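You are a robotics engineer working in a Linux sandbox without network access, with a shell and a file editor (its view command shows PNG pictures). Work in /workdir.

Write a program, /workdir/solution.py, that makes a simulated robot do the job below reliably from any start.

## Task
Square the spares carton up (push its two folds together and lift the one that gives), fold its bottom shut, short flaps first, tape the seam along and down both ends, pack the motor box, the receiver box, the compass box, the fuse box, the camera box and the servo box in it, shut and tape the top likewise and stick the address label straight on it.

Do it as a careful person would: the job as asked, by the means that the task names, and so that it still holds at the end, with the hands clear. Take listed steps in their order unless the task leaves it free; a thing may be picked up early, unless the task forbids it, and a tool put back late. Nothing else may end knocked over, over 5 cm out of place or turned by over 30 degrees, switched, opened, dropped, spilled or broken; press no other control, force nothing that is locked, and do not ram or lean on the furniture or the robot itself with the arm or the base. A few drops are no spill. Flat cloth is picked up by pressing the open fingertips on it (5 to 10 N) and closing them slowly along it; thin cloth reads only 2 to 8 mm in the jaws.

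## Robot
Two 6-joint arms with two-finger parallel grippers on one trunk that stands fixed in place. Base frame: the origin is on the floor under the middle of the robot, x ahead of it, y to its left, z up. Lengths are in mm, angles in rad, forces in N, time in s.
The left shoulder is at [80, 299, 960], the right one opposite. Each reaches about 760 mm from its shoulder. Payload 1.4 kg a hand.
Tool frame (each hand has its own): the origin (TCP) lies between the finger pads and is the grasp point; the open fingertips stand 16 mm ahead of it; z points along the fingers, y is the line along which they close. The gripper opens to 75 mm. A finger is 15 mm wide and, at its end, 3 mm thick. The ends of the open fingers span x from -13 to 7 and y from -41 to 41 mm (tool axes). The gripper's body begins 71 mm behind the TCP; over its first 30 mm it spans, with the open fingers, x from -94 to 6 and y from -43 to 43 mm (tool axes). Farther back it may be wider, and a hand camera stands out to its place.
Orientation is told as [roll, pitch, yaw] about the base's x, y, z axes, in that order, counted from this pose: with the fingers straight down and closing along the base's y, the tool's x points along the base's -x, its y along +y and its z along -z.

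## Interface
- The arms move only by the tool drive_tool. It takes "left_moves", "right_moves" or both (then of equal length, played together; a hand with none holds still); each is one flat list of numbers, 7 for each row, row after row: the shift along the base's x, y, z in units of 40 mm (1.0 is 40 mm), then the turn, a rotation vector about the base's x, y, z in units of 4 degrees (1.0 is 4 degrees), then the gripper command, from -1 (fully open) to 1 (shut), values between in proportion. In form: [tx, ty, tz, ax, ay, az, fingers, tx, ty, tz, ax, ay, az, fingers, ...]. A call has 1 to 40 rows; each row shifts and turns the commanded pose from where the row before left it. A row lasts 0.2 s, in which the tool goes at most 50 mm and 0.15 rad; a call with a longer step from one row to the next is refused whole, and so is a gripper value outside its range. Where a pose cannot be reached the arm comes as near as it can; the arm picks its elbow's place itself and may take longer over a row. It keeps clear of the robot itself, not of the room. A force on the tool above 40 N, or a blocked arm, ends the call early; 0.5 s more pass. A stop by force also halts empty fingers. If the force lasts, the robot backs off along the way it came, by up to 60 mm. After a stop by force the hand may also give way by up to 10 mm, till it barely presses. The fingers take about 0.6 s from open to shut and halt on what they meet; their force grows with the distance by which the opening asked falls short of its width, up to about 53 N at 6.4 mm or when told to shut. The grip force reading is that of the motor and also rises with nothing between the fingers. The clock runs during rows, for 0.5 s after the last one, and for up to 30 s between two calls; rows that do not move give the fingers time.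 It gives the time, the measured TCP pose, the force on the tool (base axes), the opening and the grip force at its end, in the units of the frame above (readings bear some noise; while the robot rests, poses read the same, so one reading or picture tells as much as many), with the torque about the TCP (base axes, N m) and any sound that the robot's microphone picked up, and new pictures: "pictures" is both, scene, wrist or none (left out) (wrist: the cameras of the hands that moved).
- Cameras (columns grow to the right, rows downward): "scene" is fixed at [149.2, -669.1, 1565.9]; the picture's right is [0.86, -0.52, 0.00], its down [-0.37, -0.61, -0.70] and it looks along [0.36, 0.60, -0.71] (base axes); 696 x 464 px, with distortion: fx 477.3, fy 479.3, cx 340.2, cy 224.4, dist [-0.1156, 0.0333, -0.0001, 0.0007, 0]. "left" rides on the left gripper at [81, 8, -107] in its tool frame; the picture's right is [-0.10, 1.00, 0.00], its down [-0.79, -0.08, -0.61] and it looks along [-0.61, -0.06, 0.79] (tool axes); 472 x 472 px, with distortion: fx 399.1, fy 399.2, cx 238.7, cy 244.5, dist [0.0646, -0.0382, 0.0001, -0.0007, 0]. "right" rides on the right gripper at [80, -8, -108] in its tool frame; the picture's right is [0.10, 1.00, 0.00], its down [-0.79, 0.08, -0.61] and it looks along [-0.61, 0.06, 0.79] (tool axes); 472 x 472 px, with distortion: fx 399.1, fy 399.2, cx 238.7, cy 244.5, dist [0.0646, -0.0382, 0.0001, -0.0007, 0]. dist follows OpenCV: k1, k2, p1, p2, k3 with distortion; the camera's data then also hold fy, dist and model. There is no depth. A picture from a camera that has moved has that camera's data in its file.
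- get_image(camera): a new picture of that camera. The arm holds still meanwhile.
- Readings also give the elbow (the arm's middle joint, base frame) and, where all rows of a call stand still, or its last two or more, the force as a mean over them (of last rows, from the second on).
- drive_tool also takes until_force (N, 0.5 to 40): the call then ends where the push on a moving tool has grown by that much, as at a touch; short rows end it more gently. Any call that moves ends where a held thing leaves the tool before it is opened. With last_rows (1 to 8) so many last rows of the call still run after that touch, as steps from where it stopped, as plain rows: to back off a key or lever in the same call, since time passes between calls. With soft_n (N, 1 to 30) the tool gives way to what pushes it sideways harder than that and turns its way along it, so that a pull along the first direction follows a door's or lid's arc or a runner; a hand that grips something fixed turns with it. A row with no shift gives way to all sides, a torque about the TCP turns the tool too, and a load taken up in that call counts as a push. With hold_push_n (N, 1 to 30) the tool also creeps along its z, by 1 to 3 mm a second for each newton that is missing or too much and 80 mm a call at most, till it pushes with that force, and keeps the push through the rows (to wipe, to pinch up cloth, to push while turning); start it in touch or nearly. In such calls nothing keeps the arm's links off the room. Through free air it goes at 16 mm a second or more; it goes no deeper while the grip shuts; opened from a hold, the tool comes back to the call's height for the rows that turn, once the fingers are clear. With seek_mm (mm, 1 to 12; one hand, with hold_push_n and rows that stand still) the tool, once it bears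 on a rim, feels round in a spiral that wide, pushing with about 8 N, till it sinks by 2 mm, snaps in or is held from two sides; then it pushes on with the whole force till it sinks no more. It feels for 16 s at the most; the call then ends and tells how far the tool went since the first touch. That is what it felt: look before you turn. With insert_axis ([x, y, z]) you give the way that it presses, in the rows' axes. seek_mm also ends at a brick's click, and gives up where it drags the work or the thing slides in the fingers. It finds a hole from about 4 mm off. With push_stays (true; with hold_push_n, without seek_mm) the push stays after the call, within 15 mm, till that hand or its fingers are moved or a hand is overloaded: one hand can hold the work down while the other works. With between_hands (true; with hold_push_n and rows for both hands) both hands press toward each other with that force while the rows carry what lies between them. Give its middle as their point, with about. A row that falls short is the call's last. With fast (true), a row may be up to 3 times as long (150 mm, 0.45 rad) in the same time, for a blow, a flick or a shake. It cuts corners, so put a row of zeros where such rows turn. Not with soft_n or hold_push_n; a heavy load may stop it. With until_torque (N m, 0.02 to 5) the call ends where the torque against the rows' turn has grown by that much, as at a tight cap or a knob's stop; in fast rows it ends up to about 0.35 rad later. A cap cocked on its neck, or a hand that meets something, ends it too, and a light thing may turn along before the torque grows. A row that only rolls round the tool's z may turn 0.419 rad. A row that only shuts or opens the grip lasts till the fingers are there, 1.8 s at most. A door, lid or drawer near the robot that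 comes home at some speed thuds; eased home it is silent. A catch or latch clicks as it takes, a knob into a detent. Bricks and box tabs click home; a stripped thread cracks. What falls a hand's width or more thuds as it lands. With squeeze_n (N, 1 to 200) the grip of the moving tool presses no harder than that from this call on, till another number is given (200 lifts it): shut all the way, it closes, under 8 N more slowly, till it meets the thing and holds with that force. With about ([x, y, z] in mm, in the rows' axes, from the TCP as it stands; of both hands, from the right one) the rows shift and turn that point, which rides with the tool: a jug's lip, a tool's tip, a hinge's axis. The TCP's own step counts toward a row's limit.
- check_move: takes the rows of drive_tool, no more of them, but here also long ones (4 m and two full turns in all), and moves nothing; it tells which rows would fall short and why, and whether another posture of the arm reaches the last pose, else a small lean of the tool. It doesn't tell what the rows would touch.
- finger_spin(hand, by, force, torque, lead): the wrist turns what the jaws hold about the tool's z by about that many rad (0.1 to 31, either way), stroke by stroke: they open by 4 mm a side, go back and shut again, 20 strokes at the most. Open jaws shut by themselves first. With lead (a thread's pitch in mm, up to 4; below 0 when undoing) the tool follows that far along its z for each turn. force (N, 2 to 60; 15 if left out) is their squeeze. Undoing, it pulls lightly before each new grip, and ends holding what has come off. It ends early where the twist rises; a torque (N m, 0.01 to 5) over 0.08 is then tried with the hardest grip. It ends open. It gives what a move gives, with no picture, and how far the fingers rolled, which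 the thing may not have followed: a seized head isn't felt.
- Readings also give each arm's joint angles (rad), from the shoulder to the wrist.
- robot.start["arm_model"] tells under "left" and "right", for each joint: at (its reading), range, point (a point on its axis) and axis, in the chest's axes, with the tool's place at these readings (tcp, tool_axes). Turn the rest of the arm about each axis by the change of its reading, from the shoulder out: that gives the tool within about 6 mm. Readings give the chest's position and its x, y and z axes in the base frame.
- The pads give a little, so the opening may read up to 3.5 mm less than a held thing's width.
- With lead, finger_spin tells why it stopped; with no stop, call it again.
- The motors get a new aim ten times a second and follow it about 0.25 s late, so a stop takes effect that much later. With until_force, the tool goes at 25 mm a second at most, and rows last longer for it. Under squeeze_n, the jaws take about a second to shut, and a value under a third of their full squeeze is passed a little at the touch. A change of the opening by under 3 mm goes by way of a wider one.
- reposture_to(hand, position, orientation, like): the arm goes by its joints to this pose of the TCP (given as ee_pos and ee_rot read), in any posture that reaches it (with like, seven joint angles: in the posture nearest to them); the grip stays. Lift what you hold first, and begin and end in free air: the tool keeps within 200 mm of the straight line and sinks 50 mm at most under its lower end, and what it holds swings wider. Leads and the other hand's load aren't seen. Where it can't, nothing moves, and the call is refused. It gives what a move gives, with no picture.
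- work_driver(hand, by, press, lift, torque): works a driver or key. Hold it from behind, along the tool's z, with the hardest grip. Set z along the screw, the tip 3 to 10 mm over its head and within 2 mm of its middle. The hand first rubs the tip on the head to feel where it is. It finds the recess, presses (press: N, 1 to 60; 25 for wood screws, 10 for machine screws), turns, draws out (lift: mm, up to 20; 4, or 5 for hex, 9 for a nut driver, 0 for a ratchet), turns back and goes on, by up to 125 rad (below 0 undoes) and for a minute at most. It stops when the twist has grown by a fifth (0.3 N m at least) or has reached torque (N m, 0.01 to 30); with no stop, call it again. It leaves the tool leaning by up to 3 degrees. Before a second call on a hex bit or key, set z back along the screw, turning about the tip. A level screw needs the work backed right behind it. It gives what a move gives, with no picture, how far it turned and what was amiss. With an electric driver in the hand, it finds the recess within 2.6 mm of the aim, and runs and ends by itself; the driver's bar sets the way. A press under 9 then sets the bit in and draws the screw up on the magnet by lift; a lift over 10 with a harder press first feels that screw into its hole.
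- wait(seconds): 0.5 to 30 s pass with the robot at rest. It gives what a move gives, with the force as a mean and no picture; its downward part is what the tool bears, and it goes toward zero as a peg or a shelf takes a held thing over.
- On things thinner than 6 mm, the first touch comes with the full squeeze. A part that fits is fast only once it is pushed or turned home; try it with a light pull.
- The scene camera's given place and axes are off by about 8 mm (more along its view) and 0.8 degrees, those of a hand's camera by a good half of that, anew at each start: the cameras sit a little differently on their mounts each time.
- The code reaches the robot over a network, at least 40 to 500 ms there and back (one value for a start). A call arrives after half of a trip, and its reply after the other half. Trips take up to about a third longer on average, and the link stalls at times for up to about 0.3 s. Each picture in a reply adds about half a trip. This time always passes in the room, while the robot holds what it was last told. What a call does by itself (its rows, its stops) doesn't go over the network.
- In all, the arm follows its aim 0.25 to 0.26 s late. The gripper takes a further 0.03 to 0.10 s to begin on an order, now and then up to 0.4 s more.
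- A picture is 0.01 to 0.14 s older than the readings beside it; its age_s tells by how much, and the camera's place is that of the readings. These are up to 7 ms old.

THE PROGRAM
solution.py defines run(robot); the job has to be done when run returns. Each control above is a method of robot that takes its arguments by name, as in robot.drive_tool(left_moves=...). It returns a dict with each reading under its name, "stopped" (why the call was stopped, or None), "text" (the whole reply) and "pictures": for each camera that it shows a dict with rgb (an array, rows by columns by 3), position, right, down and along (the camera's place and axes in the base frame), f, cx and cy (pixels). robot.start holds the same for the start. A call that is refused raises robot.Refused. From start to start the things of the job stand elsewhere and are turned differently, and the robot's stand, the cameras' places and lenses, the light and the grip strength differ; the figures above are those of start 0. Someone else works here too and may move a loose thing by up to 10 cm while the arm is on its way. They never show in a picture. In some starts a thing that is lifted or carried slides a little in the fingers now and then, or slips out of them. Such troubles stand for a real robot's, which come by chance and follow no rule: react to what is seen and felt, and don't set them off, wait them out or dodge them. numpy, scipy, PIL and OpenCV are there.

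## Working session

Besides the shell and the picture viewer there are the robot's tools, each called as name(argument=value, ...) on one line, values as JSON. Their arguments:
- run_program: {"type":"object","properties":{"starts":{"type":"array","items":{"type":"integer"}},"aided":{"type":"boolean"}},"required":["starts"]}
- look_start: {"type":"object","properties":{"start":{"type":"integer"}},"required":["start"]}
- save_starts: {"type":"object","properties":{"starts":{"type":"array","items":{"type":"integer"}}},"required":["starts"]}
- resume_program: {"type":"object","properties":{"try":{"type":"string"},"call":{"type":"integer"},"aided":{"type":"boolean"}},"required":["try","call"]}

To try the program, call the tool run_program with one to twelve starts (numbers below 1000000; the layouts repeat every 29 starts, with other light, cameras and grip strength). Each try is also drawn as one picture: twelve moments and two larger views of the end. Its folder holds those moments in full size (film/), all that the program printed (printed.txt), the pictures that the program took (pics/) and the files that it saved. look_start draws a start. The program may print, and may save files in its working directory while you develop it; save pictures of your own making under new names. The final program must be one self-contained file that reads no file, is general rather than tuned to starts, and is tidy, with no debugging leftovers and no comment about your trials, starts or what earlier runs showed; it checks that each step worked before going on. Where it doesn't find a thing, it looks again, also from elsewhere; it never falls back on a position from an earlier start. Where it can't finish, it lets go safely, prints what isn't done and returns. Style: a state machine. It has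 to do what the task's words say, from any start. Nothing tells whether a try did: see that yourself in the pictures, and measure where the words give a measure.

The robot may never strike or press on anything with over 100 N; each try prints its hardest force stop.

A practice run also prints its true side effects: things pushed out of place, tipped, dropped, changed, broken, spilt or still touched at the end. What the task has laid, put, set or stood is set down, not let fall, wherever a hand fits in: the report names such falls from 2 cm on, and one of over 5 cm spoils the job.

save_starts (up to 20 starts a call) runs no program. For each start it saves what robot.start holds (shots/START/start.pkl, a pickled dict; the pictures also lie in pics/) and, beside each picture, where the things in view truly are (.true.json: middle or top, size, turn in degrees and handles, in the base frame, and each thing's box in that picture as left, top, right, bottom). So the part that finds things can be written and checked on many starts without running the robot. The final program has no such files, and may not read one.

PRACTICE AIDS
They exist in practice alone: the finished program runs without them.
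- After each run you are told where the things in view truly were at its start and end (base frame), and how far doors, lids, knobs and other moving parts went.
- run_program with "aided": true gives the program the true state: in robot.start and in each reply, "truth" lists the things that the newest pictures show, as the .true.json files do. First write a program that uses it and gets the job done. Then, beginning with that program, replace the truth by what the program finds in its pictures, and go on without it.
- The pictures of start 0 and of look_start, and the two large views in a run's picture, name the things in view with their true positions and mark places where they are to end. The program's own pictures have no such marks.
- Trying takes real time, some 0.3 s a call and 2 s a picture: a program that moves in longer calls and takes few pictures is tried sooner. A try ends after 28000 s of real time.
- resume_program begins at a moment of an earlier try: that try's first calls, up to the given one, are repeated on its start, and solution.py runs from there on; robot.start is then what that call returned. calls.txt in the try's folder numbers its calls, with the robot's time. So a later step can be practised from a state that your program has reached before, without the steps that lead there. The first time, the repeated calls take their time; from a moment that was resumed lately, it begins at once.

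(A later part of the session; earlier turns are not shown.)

```bash
cd /workdir; cat src/e_job.py
```

```text
from d_bench import *  # build: skip


# ---------------------------------------------------------------- the job

FLAT_PLACE, WORK_PLACE, LYING_PLACE, PACK_PLACE, LABEL_PLACE = np.array([(435, -15, 0), (440, -25, 0), (460, 30, 0), (440, 45, 0), (435, 40, 0)])
SEAM = 125.0
LONG_FLAPS = {'left': 'front', 'right': 'back'}
WATCH = mirrored('right', 280, 290, 960, -55, 42, -10)
WORK_ZONES = [block((435, 0, TABLE), (470, 500, 400)), block((425, 0, TABLE), (230, 590, 400))]
BOX_LINE, BOX_PLACE = 310.0, vec(410, 380, TABLE)
AGAIN_FROM = {'open_carton': 'square_carton', 'fetch_gun': 'retrieve_gun', 'tape_seam': 'retrieve_gun', 'stick_label': 'peel_label'}
# Each box's place in the carton (along the seam, away from the robot, over the floor), where it is gripped and how the hand leans.
SLOTS = {'compass': (-32, 26, 0, 9, 11, 4), 'servo': (25, 26, 0, -10, 2, 4), 'fuse': (-30, -32, 0, 11, 11, -4),
         'receiver': (28, -32, 0, -12, 2, -4), 'camera': (0, 26, 27, 0, 5, 4), 'motor': (0, -31, 24, 0, 5, -6)}


def table_of(x, xs, rows):
    return [np.interp(x, xs, column) for column in zip(*rows)]


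def gun_grip(lean, at, camera, depth=-5):
    return Grip(vec(at, 33, depth), frame(swing(-Z, X, lean), camera), 22)


CARRYING_GRIP, TAPING_GRIP = gun_grip(22, -195, -X), gun_grip(7, -184, X)
GUN_GRIPS = [(CARRYING_GRIP, 0), (TAPING_GRIP, 14), (gun_grip(42, -200, -X), 16), (gun_grip(-20, -195, X), 16)]
TAIL_GRIPS = [(gun_grip(180 - lean, -258, camera, 2), lean / 3) for lean in (0, 20, 40) for camera in (X, -X)]


def box_grips(name):
    """Grips from above on a box, with their drawbacks; the more the hand leans, the farther it reaches."""
    size, grips = BOXES[name][0], []
    for quarter, lean, skew in product((0, 1), (0, 15, 30, 42, 47, 50, 53, 56), (0, -14, 14)):
        ahead = heading(90 * quarter + skew)
        place = -ahead * np.interp(lean, (0, 42, 53), (0, 7, size[quarter] / 2 - 2)) + max(size[2] - 4 - lean / 10, 22, lean - 37 + size[2] / 2) * Z
        if size[1 - quarter] < 52 or not skew:
            drawback = lean / 15 + max(lean - 42, 0) / 3 + abs(skew) / 3 + size[1 - quarter] / 5
            grips.append((Grip(place, frame(swing(-Z, ahead, lean), -ahead), size[1 - quarter]), drawback))
    return grips


def slot(carton, name):
    """A box in its place in the carton."""
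    along, away, height = SLOTS[name][:3]
    top, seam, far = carton.lid()
    return Thing(name, top + along * seam + away * far + (height - 96) * Z, np.column_stack([seam, -far, Z]))


def packing_grip(name):
    size, (offset, lean, aside) = BOXES[name][0], SLOTS[name][3:]
    return Grip(vec(offset + 3, 0, size[2]), frame(swing(-Z, -X, lean), X), size[1])


def least_roll(carton):
    """The roll from which the left hand can turn the carton by a quarter; at 90 its fingers are side by side."""
    return np.interp(carton.seam, (103, 124), (28, 64 if carton.lying else 50))


def flap_aim(carton, wall, angle, axes, press=0.0, radius=64.0, aside=0.0):
    """The fingertips on the outer face (pressing below zero: the inner face) of a wall's upper flap."""
    middle, out, _, height = carton.wall(wall)
    hinge, face = middle + CARD / 2 * out + height * Z + aside, swing(out, Z, angle) * (-1 if press < 0 else 1)
    return Aim.touching(hinge + radius * swing(Z, -out, angle) + 2 * face, face, axes, abs(press))


class Job(Bench):
    """The state machine: each state does one step, checks it and names the next state."""

    def __init__(self, robot):
        super().__init__(robot)
        self.mishaps = Trouble, robot.Refused, ValueError, LookupError
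        self.visits, self.failures = Counter(), Counter()
        self.end = 'bottom'
        self.packed = []
        self.spread = False
        self.gun_home = self.gun_park = self.front = self.label_skew = None

    def run(self, state='survey'):
        while state:
            try:
                state = self.enter(state)
            except self.mishaps as trouble:
                print(f'{state}: {trouble}')
                state = self.recover(state)

    def enter(self, state):
        self.visits[state, self.end] += 1
        if self.visits[state, self.end] > 24:
            raise Trouble('no headway')
        return getattr(self, state)()

    def recover(self, state):
        """Lets go safely after a step has failed, and names the state from which to try it again, if any."""
        self.failures[state, self.end] += 1
        carton = self.things.get('carton')
        if carton:
            self.guesses = self.guesses or [carton]
            self.things['carton'] = carton if carton.lying else carton.folded(long=0)
        with suppress(*self.mishaps):
            self.move(**{side: arm.now().opened(arm.aim.opening) for side, arm in self.arms.items()})
        for _ in range(3):
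            for step, side in product((self.note_slip, self.back_off, self.put_back, self.rest), reversed(SIDE)):
                with suppress(*self.mishaps):
                    step(side)
            if not self.held:
                break
        if not self.held and self.failures[state, self.end] <= (8 if state in ('clear_boxes', 'pack') else 4):
            return AGAIN_FROM.get(state, state)
        print(f'Not done: {state.replace("_", " ")} (at the {self.end} of the carton) and all that follows it.')

    def note_slip(self, side):
        """What has slipped out of a hand is taken to lie under it."""
        if side in self.held and not self.holds(side):
            arm, hold = self.arms[side], self.held.pop(side)
            lost = hold.grip.thing(hold.lay.name, arm.now())
            arm.load = Load()
            self.things[lost.name] = hold.lay.slid(lost.middle, bearing(lost.axes[:, 0]) - bearing(hold.lay.axes[:, 0]))

    def back_off(self, side):
        """Draws a hand straight out of wherever it has got to; the tape gun goes far enough to tear its tape."""
        arm = self.arms[side]
        now = replace(arm.now(), opening=arm.aim.opening if side in self.held else max(arm.aim.opening, min(arm.width + 8, 75)))
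        rises = (130, 170) if arm.load.weight > 2 else (10, 30, 80, 130, 170)
        aims = [arm.eased(now.backed(back).shifted(rise * Z)) for back, rise in product((0, 20, 50, 90, 130), rises)]
        slack = [self.slack(side, [now.toward(aim, share) for share in np.arange(1, 7) / 6], self.obstacles(), True) for aim in aims]
        worth = [np.minimum(room, 0).mean() + min(room[-1], 70) / 4 - norm(aim.place - now.place) / 30 for room, aim in zip(slack, aims)]
        self.move(speed=80, rest=1, **{side: [now, aims[np.argmax(worth)]]})
        self.home_in(side)

    def put_back(self, side):
        if side in self.held:
            self.put(side, self.held[side].lay)

    # ------------------------------------------------------------ making room

    def survey(self):
        self.look_round((0, 15, 8)[self.failures['survey', self.end] % 3])
        self.take_stock()
        self.gun_home = self.things['gun']
        self.front = min(b.corners()[:, 0].min() + 25 * (name == 'carton') for name in ('carton', 'gun', *BOXES) for b in self.things[name].blocks)
        return 'park_gun'

    def places_for_gun(self, blocks):
        """Poses on the right part of the table in which the tape gun lies clear of the blocks, each with the room that it has."""
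        found = []
        for x, y, degrees in self.random.uniform((self.front + 40, -520, -130), (600, -300, 130), (2500, 3)):
            goal = self.gun_home.slid((x, y), degrees)
            middles, radii = goal.balls()
            room = min(*((b.distance(middles) - radii).min() for b in (*blocks, *self.things['feeder'].blocks[:1])),
                       middles[:-3, 0].min() - self.front, middles[:-3, 1].min() + 580)
            if room > 0:
                found.append((goal, room))
        if not found:
            raise Trouble('no room for the tape gun')
        return found

    def parking(self):
        """A pose for the tape gun that is out of the way, and in which it can be taken with either grip."""
        gun, blocks, tried = self.gun_home, self.obstacles('gun'), self.places_for_gun(WORK_ZONES)
        slack = [self.slack('right', [grip.on(goal, 75).shifted(rise * Z) for goal, _ in tried], blocks + more) for rise in (0, 30)
                 for grip, more in [(CARRYING_GRIP, []), (TAPING_GRIP, standing(WORK_PLACE, SEAM, 0).blocks[:8])]]
        worth = [min(room / 2, ease, 18) + min(room, 80) / 20 - norm(turn_of(goal.axes @ gun.axes.T)) for (goal, room), ease in zip(tried, np.min(slack, 0))]
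        return tried[np.argmax(worth)][0]

    def drag_gun(self):
        """Draws the tape gun into reach, with the fingertips hooked over its handle."""
        gun = self.things['gun']
        handle = gun.blocks[0].middle
        near = gun.axes[:, 1] * np.sign((BOX_PLACE * (1, -1, 1) - handle) @ gun.axes[:, 1])
        self.drag('right', gun, [handle - 36 * near], 95 * near)

    def turn_gun_over(self):
        """Lifts the overturned tape gun by its tail till it hangs from the loose jaws, and lays it down the other way."""
        self.pick('right', 'gun', TAIL_GRIPS, SQUEEZE['loose'])
        arm, hold = self.right, self.held['right']
        self.move(speed=60, rest=3, right=arm.eased(arm.aim.shifted(160 * Z)))
        self.fingers('right', 0, squeeze=SQUEEZE['right'])
        nose_up, _, roll_up = hold.grip.thing('gun', arm.now()).axes[2]
        hold.grip = replace(hold.grip, axes=about(1, np.arctan2(-roll_up, -nose_up)) @ hold.grip.axes)
        grip, ways = self.regard_hold('right'), []
        tried = self.places_for_gun(self.things['carton'].blocks[:4])[:300]
        for goal, _ in tried:
            poses = [goal.varied(vec(0, 0, 0, 0, pitch, 0)).lifted(height) for pitch, height in [(57, 30), (57, 0), (38, 0), (19, 0), (0, 0)]]
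            ways.append([Aim(grip.on(pose).place, grip.on(poses[0]).axes) for pose in poses])
        slack = [self.slack('right', aims, self.obstacles()) for aims in zip(*ways)]
        best = np.argmax(np.min([*slack, [room / 3 for _, room in tried]], 0))
        self.travel(right=ways[best][0])
        self.move(speed=40, right=ways[best][1])
        self.move(speed=60, squeeze=SQUEEZE['loose'], right=ways[best][2:])
        self.things['gun'] = tried[best][0]
        self.release('right', 75)
        self.move(right=self.above('right', arm.aim, 45))

    def bring_gun(self, goal):
        """Lays the tape gun down in a pose, till it is seen to lie so."""
        for _ in range(7):
            if 'right' in self.held:
                self.put('right', goal)
            gun = self.find('right', 'gun', [self.view('right'), self.view('scene')])
            if norm(gun.middle - goal.middle) < 15 and norm(turn_of(gun.axes @ goal.axes.T)) < rad(7):
                return
            overturned = gun.axes[2, 2] < 0
            grips = [(grip, drawback) for grip, drawback in GUN_GRIPS if not drawback or self.best_grip('right', goal, [(grip, 0)])[0] > 3]
            if self.best_grip('right', gun, TAIL_GRIPS if overturned else grips)[0] < 1:
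                self.drag_gun()
            elif overturned:
                self.turn_gun_over()
            else:
                self.pick('right', 'gun', grips)
        raise Trouble('the tape gun does not stay in its place')

    def park_gun(self):
        self.gun_park = self.parking()
        self.bring_gun(self.gun_park)
        return 'clear_boxes'

    def free_spot(self, name, grip):
        """A pose for the held box that is out of the way, and from which it can be packed."""
        blocks = self.obstacles() + self.overhangs()
        others = np.array([thing.place for thing in self.things.values()])
        spots = self.random.uniform((max(self.front + 40, 280), BOX_LINE + 5, TABLE), (590, 530, TABLE), (1200, 3))
        room = np.minimum(norm(spots[:, None] - others, axis=-1).min(1) - 78, np.min([b.distance(spots) for b in blocks], 0) - 48)
        goals = [Thing(name, spot, about(2, self.random.uniform(0, 7))) for spot in spots[room > 0]]
        if not goals:
            raise Trouble(f'no room for the {name} box')
        room = np.minimum(room[room > 0], self.slack('left', [grip.on(goal, 75) for goal in goals], blocks))
        blocks += standing(PACK_PLACE, SEAM, 90).blocks
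        later = np.max([self.slack('left', [packing_grip(name).on(goal.slid(goal.place, degrees), 75) for goal in goals], blocks)
                        for degrees in (0, 180)], 0)
        edge = [norm(goal.place - BOX_PLACE) for goal in goals]
        return goals[np.argmax(3 * np.minimum(room, 8) + np.minimum(room, 18) / 2 + np.clip(later, 0, 15) + np.divide(edge, 50))]

    def restage(self, name):
        """Moves a box out of the way, to where it is easy to take; or first the neighbour that hems it in."""
        def free(box, *but):
            return self.best_grip('left', self.things[box], box_grips(box), *but)[0] > 2

        if not free(name):
            place = self.find('left', name).middle
            if not free(name, *BOXES):
                return self.drag_box(name)
            near = sorted((norm(self.things[other].middle - place), other) for other in BOXES if other in self.things)
            name = next((other for gap, other in near if gap < 190 and free(other)), name)
        self.pick('left', name, box_grips(name))
        self.put('left', self.free_spot(name, self.held['left'].grip))

    def drag_box(self, name):
        """Draws a box that cannot be gripped where it lies toward the open, with the fingertips on its top."""
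        box, blocks = self.things[name], self.obstacles(name)
        top = vec(*box.middle[:2], 2 * box.middle[2] - TABLE)
        spots = [top - short * heading(bearing(top - self.left.chain.foot)) for short in range(0, 36, 3)]
        way = max((75 * heading(bearing(BOX_PLACE - top) + aside) for aside in (0, 25, -25, 50, -50)),
                  key=lambda way: min(45, *(b.distance(box.middle + way) for b in blocks)))
        self.drag('left', box, [spot for spot in spots if box.blocks[0].distance(spot - 9 * Z) < -3], way)

    def clear_boxes(self):
        in_way = [name for name in BOXES if self.things[name].place[1] < BOX_LINE]
        if not in_way:
            self.expect(self.things['carton'])
            return 'centre_carton'
        self.restage(min(in_way, key=lambda name: norm(self.things[name].place - self.left.chain.foot)))
        return 'clear_boxes'

    def centre_carton(self):
        """Slides the flat carton under two fingertips till it lies straight between the arms."""
        carton = self.find_carton()
        angle = wrap(-90 - bearing(carton.axes[:, 0]))
        if norm((FLAT_PLACE - carton.place)[:2]) < 20 and abs(angle) < 7:
            return 'open_carton'
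        angle = np.clip(angle, -60, 60)
        limit = min(self.things['sheet'].at(0, y, 0)[0] for y in (-210, 210)) - 20
        poses = [carton]
        for share, turned in [(0.5, 0), (1, 0.2), (1, 0.4), (1, 0.6), (1, 0.8), (1, 1)]:
< truncated lines 275-516 >
... sorted(SIDE, key=self.long_flap_angle)
        start, wall = self.on_long_flap(folding, -14), self.on_long_flap(backing, 0, -16, -18)
        fold = [aim.pushing(aim.force - 0.25 * norm(aim.force[:2]) * Z) for aim in (self.on_long_flap(folding, angle) for angle in range(0, 91, 10))]
        ways = {folding: [*fold, *(aim.shifted(0 * Z) for aim in fold[:2:-1])],
                backing: [*(wall.pushing(aim.force * (-0.9, -0.9, 0)) for aim in fold), *(wall.backed(back) for back in range(0, 21, 3))]}
        self.travel(**{folding: self.arms[folding].eased(start, 20), backing: self.arms[backing].eased(wall.backed(18), 30)})
        self.home_in(*SIDE)
        self.expect(*(carton.folded(long=angles) for angles in (50, 15, (50, 15), (15, 50))))
        self.move(speed=40, **{side: [self.arms[side].eased(aim, 30) for aim in way] for side, way in ways.items()})
        return 'fold_long_flaps'

    def fold_long_flaps(self):
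        """Folds both long flaps down; then the left hand holds them with a finger on each."""
        carton = self.shift(WORK_PLACE - 6 * heading(SEAM), SEAM + 8, 13)
        top, seam, far = carton.lid()
        least, most = sorted(map(self.long_flap_angle, SIDE))
        if least < 25 and (most > least + 15 or self.failures['fold_long_flaps', self.end]):
            return 'break_crease'

        def on_flap(side, angle):
            aim = self.on_long_flap(side, angle)
            against_twist = 0.48 * max(aim.force @ far, 0) * seam
            return self.arms[side].eased(aim.pushing(aim.force + against_twist), 20)

        ways = {side: [on_flap(side, angle) for angle in np.linspace(self.long_flap_angle(side), 90, 10)] for side in SIDE}
        self.travel(**{side: on_flap(side, self.long_flap_angle(side) - 14).shifted(0 * Z) for side in SIDE})
        self.home_in(*SIDE)
        self.expect(*(carton.folded(long=angles) for angles in (90, 50, 15, (50, 15), (15, 50))))
        self.move(speed=50, rest=1, **ways)
        for press in (11.5, 13.5, None):
            low, high = sorted(arm.reached()[2] - top[2] for arm in self.arms.values())
            if low > -14 and high < 5:
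                break
            if low < -14 or press is None:
                self.move(**{side: [aim.shifted(0 * Z) for aim in way[::-2]] for side, way in ways.items()})
                raise Trouble('a long flap does not go down')
            self.move(speed=50, rest=1, **{side: way[-1].pushing(-press * Z) for side, way in ways.items()})
        pressing, beyond = self.left.aim, np.clip((self.left.reached() - top) @ far, 12, 40)
        openings = np.linspace(0, beyond + 26, 6)[[1, 2, 3, 4, 5, 5]]
        self.play([{'left': Aim.touching(pressing.spot, Z, pressing.axes, 7.5, opening)} for opening in openings])
        self.move(left=Aim.touching(top + 19 * seam + (beyond / 2 - 13) * far + 2 * Z, Z, pointing(carton.seam - 180, 52), 17, openings[-1]))
        self.move(right=[self.right.aim.shifted(0 * Z), self.right.aim.shifted(40 * Z - 50 * far)])
        if (abs((self.left.reached() - self.left.aim.spot) @ np.c_[far, Z]) > (16, 11)).any():
            raise Trouble('the long flaps do not lie flat')
        return 'fetch_gun'

    # ------------------------------------------------------------ taping

    def fetch_gun(self):
        carton, views = self.things['carton'], [self.view('left')]
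        for attempt in range(3):
            views = [self.gaze('right', carton.place, 320, afresh=attempt > 0), *views]
            if self.locate([*views, self.view('scene')], [carton]):
                break
        else:
            raise Trouble('the carton does not look shut')
        self.expect(self.things['carton'], self.things['carton'].folded(long=50))
        self.pick('right', 'gun', [(TAPING_GRIP, 0)])
        if norm(turn_of(self.held['right'].grip.axes @ TAPING_GRIP.axes.T)) > rad(10):
            self.put('right', self.gun_park)
            return 'fetch_gun'
        return 'tape_seam'

    def tape_seam(self):
        """Rolls the tape up the right end, along the seam and down the left end, and cuts it by tilting the gun."""
        top, seam, far = self.things['carton'].lid()
        hold = self.held['right']

        def roller(along, height, pitch=108, push=0.0, press=0.0):
            ahead = swing(-seam, -Z, pitch)
            gun = Thing('gun', top + along * seam + height * Z, np.column_stack([ahead, np.cross(ahead, far), -far]))
            return hold.grip.on(gun, 0, push * seam - press * Z)

        def on_top(along, press=6.0):
            return roller(along, 14, np.interp(along, (-100, -45, 30, 100), (110, 115, 88, 60)), press=press)

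        def over_edge(along):
            return [roller(-129, 30), roller(along + 7, 32), roller(along, 22), on_top(along, 0), on_top(along)]

        def follow(*way, speed=50):
            """The left hand, which holds the carton down, also takes up most of the roller's push."""
            holding = self.left.aim
            self.move(speed=speed, right=list(way), left=[holding.pushing(holding.force * Z - aim.force * (0.6, 0.6, 0)) for aim in way])

        def sticks(way):
            """Tape is heard to rip off the roll only while it sticks without a gap."""
            self.heard = []
            follow(*way)
            if 'snap' in self.heard:
                raise Trouble('the tape has torn')
            return 'rip' in self.heard

        def roll(*way, back_to):
            if not sticks(list(way)) and not sticks([*back_to, way[-1]]):
                raise Trouble('the tape does not stick')
            if norm(self.right.reached() - way[-1].spot) > 25:
                raise Trouble('the roller is off its way')

        self.travel(right=roller(-152, 25))
        for height in (-41, -37, -44):
            self.regard_hold('right', 'left')
            self.move(speed=60, rest=1, right=[roller(-152, -20), roller(-138, height)])
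            self.home_in('right')
            if sticks([roller(-126, height), roller(-126, height, push=5)]):
                break
            follow(roller(-145, height))
            self.move(speed=80, rest=2, right=roller(-152, 25))
        else:
            raise Trouble('the tape does not stick')
        roll(roller(-126, -7, push=5), back_to=[roller(-126, -38, push=7)])
        roll(roller(-128, -7), *over_edge(-101), back_to=over_edge(-105))
        roll(on_top(-72), back_to=[on_top(-100, 8)])
        roll(on_top(-44), back_to=[on_top(-90, 8)])
        corner = Aim.touching(top + 58 * seam + 59 * far + 2 * Z, Z, pointing(-85, 20, -17), 17)
        self.move(left=[self.left.aim.shifted(0 * Z), self.left.aim.shifted(25 * Z + 15 * seam), corner.shifted(25 * Z), corner.shifted(0 * Z), corner])
        for along in (5, 54, 103):
            roll(on_top(along), back_to=[on_top(along - 49, 8), on_top(along - 90, 8)])
        follow(on_top(103, 0), roller(137, 17, 52), roller(138, -8, 38))
        short, high = np.clip((self.right.reached() - self.right.aim.spot) @ np.c_[-seam, Z] - 3, 0, 12)
        follow(roller(138 + (short + high) / 2, -10 - high, 38), roller(126, -10 - high, 37, -5))
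        roll(roller(126, -43 - high / 2, 37, -5), back_to=[roller(126, -11 - high / 2, 37, -6)])
        for pitch in (52, 62, 72, 82):
            if 'snap' not in self.heard:
                follow(roller(126, -43 - high / 2, pitch, -4))
        with suppress(Trouble):
            follow(self.right.aim.shifted(0 * Z), self.right.aim.shifted(14 * seam), roller(138, 45, 70), speed=120)
        if self.heard[-1] != 'snap':
            raise Trouble('the tape is not cut')
        self.move(left=[corner.shifted(0 * Z), corner.shifted(35 * Z + 40 * far)])
        return 'stow_gun'

    def retrieve_gun(self):
        self.bring_gun(self.gun_park)
        return 'fold_long_flaps'

    def stow_gun(self):
        self.bring_gun(self.gun_park)
        return 'lay_carton' if self.end == 'bottom' else 'turn_for_label'

    # ------------------------------------------------------------ packing

    def pack(self):
        """Puts the next box in its place: four side by side and two on top, all clear of the short flaps' swing."""
        name = next((name for name in SLOTS if name not in self.packed), None)
        if not name:
            self.expect(self.things['carton'])
            return 'fold_short_flaps'
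        arm, grip = self.left, packing_grip(name)
        self.shift(PACK_PLACE, SEAM, 33)
        self.travel(right=WATCH)
        if self.best_grip('left', self.things[name], [(grip, 0)])[0] < 4:
            self.restage(name)
            return 'pack'
        self.pick('left', name, [(grip, 0)])
        for _ in range(3):
            goal = slot(self.things['carton'], name)
            aim = grip.on(goal.varied(vec(0, 0, 0, -SLOTS[name][5], 0, 0)))
            aside = 14 * goal.axes[:, 0] * (SLOTS[name][0] > 0)
            way = [arm.eased(aim.shifted(aside + height * Z)) for height in np.linspace(TABLE + 190 - goal.place[2], 42, 4)]
            self.travel(left=way[0])
            if self.carton_stays():
                break
        else:
            raise Trouble('the carton does not stay in its place')
        aim = aim.shifted(goal.middle - self.regard_hold('left').thing(name, aim).middle)
        if norm(aim.spot - goal.place) > 13:
            raise Trouble(f'the {name} box sits badly in the jaws')
        self.move(rest=1, left=way[1:])
        self.home_in('left')
        self.move(speed=40, left=[aim.shifted(aside + 33 * Z), aim.shifted(aside + 10 * Z), aim.shifted(8 * Z)])
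        if arm.reached()[2] > aim.spot[2] + 20:
            raise Trouble(f'the {name} box does not go down')
        self.move(speed=40, left=aim.shifted(-2 * Z))
        self.things[name] = goal
        self.release('left', grip.width + 8)
        self.move(rest=1, left=[step.opened(grip.width + 8) for step in (aim.shifted(26 * Z), *way[-2::-1])])
        if not any(self.sight.showing(goal, self.view(camera)) > 0.1 for camera in ('left', 'scene')):
            stray = self.locate([self.gaze('left', goal.middle, 380), self.view('scene')], goal.lies(), (300,), 0.8)
            if stray and norm(stray.middle - self.things['carton'].middle) > 100:
                raise Trouble(f'the {name} box lies outside the carton')
        self.packed.append(self.things.pop(name).name)
        return 'pack'

    # ------------------------------------------------------------ labelling

    def label_pinch(self, skew):
        """The fingers above and below the label's overhanging end, askew to its length and dipped as little as the trunk allows; and that dip."""
        feeder = self.things['feeder']
        for dip in range(10, 56, 2):
            pinch = Aim.at(feeder.at(-47, -skew / 6, 0), pointing(bearing(feeder.axes[:, 0]) + skew, dip, 90), 28, point=vec(-3, 0, 8))
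            if min(self.right.room(pinch.backed(back), self.gun_home.blocks) for back in (0, 24)) > 6:
                break
        return pinch, dip

    def turn_for_label(self):
        """Turns the carton to suit the way in which the right hand can best take the label."""
        self.label_skew = min(range(-30, 11, 5), key=lambda skew: max(self.label_pinch(skew)[1], 16) + abs(skew) / 4)
        self.shift(LABEL_PLACE, 92 - self.label_skew)
        return 'return_gun'

    def return_gun(self):
        self.bring_gun(self.gun_home)
        return 'peel_label'

    def peel_label(self):
        feeder, arm = self.find('right', 'feeder'), self.right
        pinch, _ = self.label_pinch(self.label_skew)
        self.travel(right=arm.eased(pinch.backed(40)))
        self.move(speed=50, right=pinch.backed(24))
        self.home_in('right')
        self.move(speed=40, right=pinch)
        with suppress(Trouble):
            self.play([{'right': pinch.opened(opening)} for opening in (20, 12, 8, 4, 0)])
        self.fingers('right', 0)
        self.move(speed=40, right=[arm.eased(arm.aim.shifted(rise * Z - back * feeder.axes[:, 0]), margin=0.05)
                                   for back, rise in [(12, 3), (30, 14), (35, 45), (35, 110)]])
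        return 'stick_label'

    def regard_label(self, guess):
        """Measures how the label hangs in the right hand."""
        findings = []
        for enough in (0.7, 0.55, 0.4):
            views = [self.gaze('left', guess.place, 220, (50, 80), afresh=bool(findings)), self.view('scene')]
            findings += self.sight.fit(views, [(guess, vec(8, 8, 8, 6, 12, 8))], [self.things['carton']], (28, 18, 12, 8, 5, 3))
            if max(findings).support > enough:
                return max(findings).thing
        raise Trouble('the label is not in the fingers')

    def stick_label(self):
        """Holds the label just over its place, pins it with the left hand, lets it go and rubs it down."""
        carton, arm, skew = self.things['carton'], self.right, self.label_skew
        top, seam, far = carton.lid()
        goal = Thing('label', top + 2 * Z - 30 * far - 16 * seam, np.column_stack([seam, -far, Z]))
        flat = Aim.at(goal.at(-47, -skew / 6, 0), pointing(carton.seam + skew, 0, 90), point=vec(-3, 0, 8))
        grip = Grip.of(goal, flat, 0)
        aim = Aim.at(flat.spot + 9 * Z, pointing(carton.seam + skew, 12, 90), point=flat.point)
        arm.load = grip.load('label')
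        self.travel(right=aim.shifted(60 * Z))
        self.home_in('right')
        label = self.regard_label(grip.thing('label', arm.now()))
        spin = turn(Z * rad(wrap(bearing(goal.axes[:, 1]) - bearing(label.axes[:, 1]))))
        reach = spin @ (label.place - arm.reached())
        aim = Aim.at(goal.place + 9 * Z - norm(reach) * heading(bearing(reach)), spin @ aim.axes, point=aim.point)
        self.move(speed=35, right=[aim.shifted(45 * Z), aim])
        arm.load = Load()

        def rub(along, across, press=4.0):
            return Aim.touching(goal.at(along, across, 0), Z, pointing(-65, 55, -20), press)

        self.travel(left=rub(15, 0).shifted(35 * Z))
        self.move(speed=50, rest=1, left=[rub(15, 0, 0), rub(15, 0)])
        self.fingers('right', 10)
        self.move(speed=35, right=[arm.aim.backed(15), arm.eased(arm.aim.backed(50))])
        self.rest('right')
        self.move(speed=60, left=[rub(*spot) for spot in [(48, 0), (48, 29), (15, 15), (0, 29), (-48, 29), (-15, 10), (-48, 0), (-15, -10),
                                                          (-48, -29), (0, -29), (15, -15), (48, -29), (48, -29, 0)]])
        self.move(left=self.left.aim.shifted(40 * Z))
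        self.things['label'] = goal
        return 'check_label'

    def check_label(self):
        """Makes sure that the label lies straight on the carton, and takes the hands clear."""
        self.expect(self.things['carton'])
        carton, label = self.find_carton(), self.find('left', 'label')
        self.rest(*SIDE)
        if abs(wrap(bearing(label.axes[:, 0]) - carton.seam, 180)) > 8:
            print('Not done: the label does not lie straight on the carton.')


def run(robot):
    Job(robot).run()
```

```bash
cd /workdir; sed -n 272,520p src/e_job.py
```

```text
        limit = min(self.things['sheet'].at(0, y, 0)[0] for y in (-210, 210)) - 20
        poses = [carton]
        for share, turned in [(0.5, 0), (1, 0.2), (1, 0.4), (1, 0.6), (1, 0.8), (1, 1)]:
            pose = carton.slid(carton.place + share * (FLAT_PLACE - carton.place), turned * angle)
            poses.append(pose.slid(pose.place - X * max(0, *(b.corners()[:, 0].max() - limit for b in pose.blocks)), 0))
        ways = {}
        for side, arm in self.arms.items():
            local = (100 * SIDE[side] * heading(90 - angle / 2) + np.clip(390 - carton.place[0], 0, 60) * heading(-angle / 2) + 4 * Z) @ carton.axes
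            spots = [pose.at(*local) for pose in poses]
            aims = [arm.eased(Aim.touching(spot, Z, pointing(bearing(spot - arm.chain.foot), 62)), margin=0.25) for spot in spots]
            pulls = [2 * (b - a) / max(norm(b - a), 8) for a, b in zip(spots[:1] + spots, spots)]
            ways[side] = [aims[0].shifted(10 * Z), aims[0].pushing(-Z).gently(), *(aim.pushing(pull - 4.5 * Z) for aim, pull in zip(aims, pulls)), aims[-1], aims[-1].shifted(40 * Z)]
        self.travel(**{side: way[0].shifted(30 * Z) for side, way in ways.items()})
        self.expect(poses[-1], poses[3], carton)
        self.move(speed=70, **ways)
        return 'centre_carton'

    # ------------------------------------------------------------ squaring

    def beside_fold(self, along, height, tilt, force=(0, 0, 0), ahead=0.0):
        """Fingertips by the lying carton, measured from the middle of the wall that it lies on; they point rightward by `tilt`."""
        carton = self.things['carton']
        u, v, _ = carton.axes.T
        spot = vec(*carton.wall('front')[0][:2], TABLE + height) + along * u
        return Aim.at(spot, frame(swing(-Z, u, tilt) + ahead * v, -v), 0, force, vec(0, 0, 16))

    def sheared(self, shear):
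        carton = self.things['carton']
        u, _, w = carton.axes.T
        return replace(carton, place=carton.wall('front')[0] + 80 * swing(u, w, shear), shear=shear)

    def open_carton(self):
        """Pushes the two folds together and lifts the left one, which breaks the creases."""
        u = self.things['carton'].axes[:, 0]

        def pinch(angle, press, gap=0.0, height=0.0, rock=0.0):
            along, rise = 110 - 220 * cos(rad(angle)), 220 * sin(rad(angle))
            line, down = unit((270 - along) * u - rise * Z), -2 * Z * (height == 0)
            return (self.beside_fold(along - 2 - gap, rise + height, max(25, 5 + 0.45 * angle) - rock, press * line + down * (angle == 0)),
                    self.beside_fold(273 + gap, height, min(5, 50 - 0.85 * angle), down - press * (line @ u) * u))

        def follow(speed, *steps):
            self.move(speed=speed, **dict(zip(SIDE, map(list, zip(*(pinch(*step) for step in steps))))))

        self.travel(**dict(zip(SIDE, pinch(0, 0, 18, 20))))
        self.expect(*(self.sheared(shear) for shear in (15, FLAT_SHEAR, 40)))
        follow(25, (0, 0, 14, 1), (0, 0, 14), (0, 0), (0, 8))
        follow(70, (0, 18), (8, 18))
        for more in (0, 3, 5):
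            follow(70, (10, 25 + more), (10, 25 + more, 0, 0, 17), (13, 24 + more), (18, 18 + more), (24, 13 + more), (30, 10 + more), (38, 7.5))
            if norm(self.left.reached() - self.right.reached()) < 375:
                break
            follow(70, (25, 5), (12, 10))
        else:
            follow(60, (0, 8), (0, 0))
            raise Trouble('the folds do not give')
        follow(80, (48, 6), (60, 4.5), (75, 3.5), (90, 3), (90, 0), (75, 0), (60, 0), (45, 0), (30, 0), (22, 0), (22, 0, 40, 25))
        return 'square_carton'

    def square_carton(self):
        """Stands the end walls up and folds them well past square, so that they spring back to square."""
        carton = self.find_carton()
        if carton.shear < 7:
            return 'centre_carton'
        if carton.shear > 70:
            return 'stand_carton'
        u = carton.axes[:, 0]

        def astride(angle, push=0.0, press=0.0, off=0.0):
            """One fingertip on the right wall and one on or over the top, with the fold between them."""
            fold = 110 * X + 3 * Z + 160 * swing(X, Z, angle) + (4 + off) * swing(X, Z, angle / 2)
            tilt = np.interp(angle, (75, 100, 136), (35, 27, 19))
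            tip = fold - 23 * swing(X, Z, max(angle, 55)) + 25 * swing(-X, Z, tilt)
            return self.beside_fold(tip[0], tip[2], -tilt, push * swing(u, Z, angle + 90) - press * Z, 0.6).opened(50)

        stop = self.beside_fold(-116, 1, 42, -2 * Z)
        self.travel(left=stop.backed(35).shifted(-8 * u), right=astride(carton.shear, off=55))
        self.expect(*(self.sheared(shear) for shear in (85, 55, 20)))
        self.move(speed=70, left=[stop.shifted(6 * Z - 10 * u), stop.gently()], right=[astride(carton.shear, off=20), astride(carton.shear)])
        self.move(speed=70, right=[astride(angle, *table_of(angle, (75, 104), [(3, 0), (1.5, 9)])) for angle in np.linspace(carton.shear + 5, 104, 9)])
        self.move(left=[stop.shifted(-5 * u), stop.backed(90), self.left.eased(stop.backed(200))])
        self.move(speed=18, rest=5, right=[astride(112, 0.5, 7.5), astride(120, 0, 6.5), astride(128, 0, 6.5), astride(136, 0, 8)])
        self.move(speed=70, right=[*(astride(angle) for angle in (136, 123, 110)), astride(90, off=10), astride(85, off=60)])
        return 'square_carton'

    # ------------------------------------------------------------ turning the carton

    def clamp(self, side, carton, roll, press, gap=0.0):
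        """A hand on an end wall. The right one's shut fingers are a pivot; the left one's open fingers keep the carton square and roll it."""
        out = SIDE[side] * heading(carton.seam)
        spot = carton.place + (113 + gap) * out + max(TABLE + 64 - carton.place[2], 0) / 2 * Z
        if side == 'right':
            course, dip = table_of(carton.seam, (55, 90, 125), [(15, 31), (28, 20), (40, 22)])
            return self.roomy(side, Aim.touching(spot, out, pointing(carton.seam - course, dip, 60), press), carton.blocks)
        aside, leans = swing(heading(carton.seam - 90), -Z, roll), np.arange(12, 50, 2)
        aims = [Aim.at(spot + 8 * sin(rad(lean)) * out, frame(swing(-out, aside, lean), aside), 64, -press * out) for lean in leans]
        room = [self.left.room(aim, carton.blocks).item() for aim in aims]
        return aims[np.argmax(np.minimum(room, 14) + 2 * np.minimum(room, 6) - abs(leans - 26) / 3)]

    def carry(self, way, outcomes):
        """Takes the carton between the hands through a way of poses, each paired with the left hand's roll."""
        self.travel(**{side: self.clamp(side, *way[0], 0, 20 + abs(way[0][0].shear - 90) / 2) for side in SIDE})
        self.home_in(*SIDE)
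        self.expect(*outcomes)
        self.move(speed=50, **{side: [self.clamp(side, *way[0], press) for press in (0, 7.5)] for side in SIDE})
        for steps, speed in [(way[1:2], 70), (way[2:-1], 60), (way[-1:], 22)]:
            if abs(norm(self.left.reached() - self.right.reached()) - 228) > 22:
                raise Trouble('the carton is not between the fingertips')
            self.move(speed=speed, rest=1, **{side: [self.clamp(side, *step, 7.5) for step in steps] for side in SIDE})
        self.move(speed=50, **{side: [self.clamp(side, *way[-1], 0, gap) for gap in (0, 22)] for side in SIDE})

    def tumble(self, carton, goal):
        """Lifts the carton, rolls it by a quarter turn away from the robot and sets it down as the goal."""
        roll = least_roll(carton)
        way = [(carton, roll)]
        for share, lift in [(0, 15), (0.25, 17), (0.5, 20), (0.75, 24), (1, 24), (1, 1)]:
            pose = replace(carton, shear=90.0).slid(carton.place + share * (goal.place - carton.place), share * (goal.seam - carton.seam))
            way.append((pose.rolled(90 * share).lifted(lift), roll + 90 * share))
        self.carry(way, [goal, carton.slid(goal.place, goal.seam - carton.seam), carton])

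    def stand_carton(self):
        """Stands the lying carton up: at first on its top flaps, later on its taped bottom."""
        carton = self.find_carton()
        if not carton.lying:
            return 'fold_short_flaps' if self.end == 'bottom' else 'spread_flaps'
        if carton.shear < 70:
            return 'square_carton'
        seam, place, lower = (92, WORK_PLACE, 0) if self.end == 'bottom' else (SEAM - 3, PACK_PLACE, 90)
        self.tumble(self.shift(LYING_PLACE, seam, 60), standing(place, SEAM + 1, lower))
        return 'stand_carton'

    def lay_carton(self):
        """Lays the carton on its side, the open top toward the robot."""
        carton = self.find_carton()
        if carton.lying:
            self.end, self.spread = 'top', False
            return 'stand_carton'
        self.tumble(carton, carton.slid(LYING_PLACE, SEAM - 3 - carton.seam).rolled(90).lifted(0))
        return 'lay_carton'

    def shift(self, place, seam, within=18.0):
        """Takes the carton to a place and squares it, unless it is near enough."""
        for _ in range(5):
            carton = self.find_carton()
            way, angle, shear = (place - carton.place) * (1, 1, 0), wrap(seam - carton.seam), 90 - carton.shear
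            askew = not carton.lying and abs(carton.flaps[4:]).max() < 12 and (abs(shear) > 5 or abs(angle) > 20)
            if norm(way) < within and abs(angle) < within / 3 and not askew:
                return carton
            angle = np.clip(angle, -35, 35) if askew else angle
            poses = [replace(carton, shear=carton.shear + share * shear).slid(carton.place + share * way, share * angle) for share in (0, 0.4, 0.95, 1)]
            (self.draw_by_flaps if askew else self.lift_over)(poses)
        raise Trouble('the carton does not go to its place')

    def lift_over(self, poses):
        way = [poses[0], *(pose.lifted(lift) for pose, lift in zip(poses[1:], (12, 6, 2)))]
        room = {roll: min(self.left.room(self.clamp('left', pose, roll, press, gap), pose.blocks).item()
                          for pose in way[::3] for press, gap in [(7.5, 0), (0, 22)]) for roll in range(15, 136, 15)}
        roll = max(room, key=lambda roll: min(room[roll], 8) - abs(roll - 90) / 15)
        self.carry([(pose, roll) for pose in way], [poses[-1], poses[0]])

    def flap_hold(self, side, poses, flaps):
        """The best way for a hand to take one of the given upright flaps through the poses, and its worth."""
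        options, blocks = [], self.obstacles('carton')
        for k, along, sense, dip in product(flaps, (-0.6, 0, 0.6), (1, -1), (30, 45, 60)):
            way = [Aim.at(b.middle + b.axes @ (b.half * (along, 0.4, 0)), pointing(bearing(sense * b.axes[:, 0]), dip), 30)
                   for b in (pose.blocks[k] for pose in poses)]
            room = min(self.arms[side].room(aim.backed(back), pose.blocks + blocks).item() for aim, pose in zip(way, poses) for back in (0, 60))
            options.append((min(room, 8) + dip / 30 + SIDE[side] * way[0].spot[1] / 20, way))
        return max(options, key=lambda option: option[0])

    def draw_by_flaps(self, poses):
        """Slides a carton that stands askew through the poses, with a long flap in one hand and a short one in the other."""
        pairs = [[self.flap_hold(side, poses, (k, k + 2)) for side, k in zip(SIDE, firsts)] for firsts in [(8, 9), (9, 8)]]
        ways = {side: way for side, (_, way) in zip(SIDE, max(pairs, key=lambda pair: pair[0][0] + pair[1][0]))}
        self.rest('right')
        self.travel(**{side: way[0].backed(60).shifted(10 * Z) for side, way in ways.items()})
        self.expect(poses[-1], poses[1], poses[0])
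        self.move(speed=60, **{side: way[0] for side, way in ways.items()})
        self.move(rest=2, **{side: way[0].opened(0) for side, way in ways.items()})
        self.move(speed=40, rest=3, **{side: [aim.opened(0) for aim in way] for side, way in ways.items()})
        self.move(rest=2, **{side: way[-1] for side, way in ways.items()})
        self.move(**{side: way[-1].backed(60).shifted(10 * Z) for side, way in ways.items()})

    # ------------------------------------------------------------ folding

    def spread_flaps(self):
        """Bends the short flaps outward, so that the hand has room in the carton."""
        carton = self.shift(PACK_PLACE, SEAM, 24)
        axes = {'left': pointing(carton.seam - 180, 68), 'right': pointing(carton.seam - 90, 55)}

        def on_flap(side, angle, press=0.01):
            return flap_aim(carton, side, -angle, axes[side], -press, 62)

        self.travel(**{side: on_flap(side, -22).shifted(50 * Z) for side in SIDE})
        self.expect(carton.folded(short=-55), carton.folded(short=-25), carton)
        self.spread = True
        self.move(speed=70, **{side: [on_flap(side, -22), on_flap(side, -5)] + [
            on_flap(side, angle, np.interp(angle, (0, 40, 75, 100), (3, 7, 5.5, 4))) for angle in range(10, 116, 15)] for side in SIDE})
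        self.move(**{side: [on_flap(side, angle) for angle in (115, 90, 65, 40, 15)] + [on_flap(side, 0).shifted(45 * Z)] for side in SIDE})
        return 'pack'

    def fold_short_flaps(self):
        """Folds both short flaps right down into the carton, so that they spring back no farther than level."""
        carton = self.shift(WORK_PLACE if self.end == 'bottom' else PACK_PLACE, SEAM, 27)
        _, seam, far = carton.lid()
        leans = {'left': [(42, 22, -10), (45, 22, -10), (57, 0, 3), (36, -1, 3), (12, -2, 4), (0, 0, 0)],
                 'right': [(40, 40, 26), (36, 38, 26), (48, 13, 20), (40, 7, 12), (11, 1, 4), (0, 8, 0)]}
        starts = {side: carton.flaps[FLAPS.index((side, 1))] for side in SIDE}

        def on_flap(side, angle, pressing=1.0):
            out = SIDE[side] * seam
            lean, aside, spin = table_of(angle, (-40, 0, 90, 128, 165, 178), leans[side])
            press = np.interp(angle - starts[side], (0, 25, 50, 75, 100, 130), (0, 1.5, 3, 3.5, 3.5, 3.4) if self.spread else (0, 6.5, 7.5, 5.8, 4, 3.4))
            axes = frame(swing(swing(-Z, -out, lean), far, aside), out) @ about(2, rad(spin))
            return self.arms[side].eased(flap_aim(replace(carton, shear=90.0), side, angle, axes, pressing * press), 20, 0.02)

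        self.travel(**{side: arm.eased(on_flap(side, starts[side]).shifted(30 * SIDE[side] * seam)) for side, arm in self.arms.items()})
        self.home_in(*SIDE)
        self.expect(replace(carton.folded(short=92), shear=90.0), carton.folded(short=45), carton)
        self.move(speed=60, **{side: [on_flap(side, angle) for angle in np.linspace(starts[side], 128, 14)] for side in SIDE})
        short = 0
        for side, arm in self.arms.items():
            self.move(speed=50, rest=2, **{side: [on_flap(side, angle) for angle in (140, 152, 165, 176)]})
            short = max(short, (arm.aim.spot - arm.reached()) @ seam * SIDE[side])
            self.move(speed=80, **{side: [on_flap(side, angle) for angle in (165, 152, 140, 128)]})
        self.move(**{side: [on_flap(side, angle, 0) for angle in np.linspace(128, 25, 8)] for side in SIDE})
        self.spread = True
        if short > 16 + 8 * self.failures['fold_short_flaps', self.end]:
            raise Trouble('a short flap does not go down')
        return 'fold_long_flaps'

    def on_long_flap(self, side, angle, radius=62.0, along=18.0):
        """A hand's fingertips on its long flap, pressing as hard as the crease resists at that angle."""
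        carton = self.things['carton']
        course, dip, roll = table_of(angle, (0, 90), {'left': [(-50, 26, -50), (0, 52, -23)], 'right': [(111, 27, -68), (112, 41, -78)]}[side])
        press = np.interp(angle, (0, 15, 30, 50, 70, 90), (0, 7.3, 10.4, 8.8, 8.3, 9.5))
        axes, aside = pointing(carton.seam - 180 + course, dip, roll), along * SIDE[side] * heading(carton.seam)
        return flap_aim(carton, LONG_FLAPS[side], angle, axes, press, radius, aside)

    def long_flap_angle(self, side):
        return self.things['carton'].flaps[FLAPS.index((LONG_FLAPS[side], 1))]

    def break_crease(self):
        """Folds the stiffer long flap down by itself, while the other hand backs the opposite wall."""
        carton, (folding, backing) = self.things['carton'], sorted(SIDE, key=self.long_flap_angle)
        start, wall = self.on_long_flap(folding, -14), self.on_long_flap(backing, 0, -16, -18)
        fold = [aim.pushing(aim.force - 0.25 * norm(aim.force[:2]) * Z) for aim in (self.on_long_flap(folding, angle) for angle in range(0, 91, 10))]
        ways = {folding: [*fold, *(aim.shifted(0 * Z) for aim in fold[:2:-1])],
                backing: [*(wall.pushing(aim.force * (-0.9, -0.9, 0)) for aim in fold), *(wall.backed(back) for back in range(0, 21, 3))]}
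```

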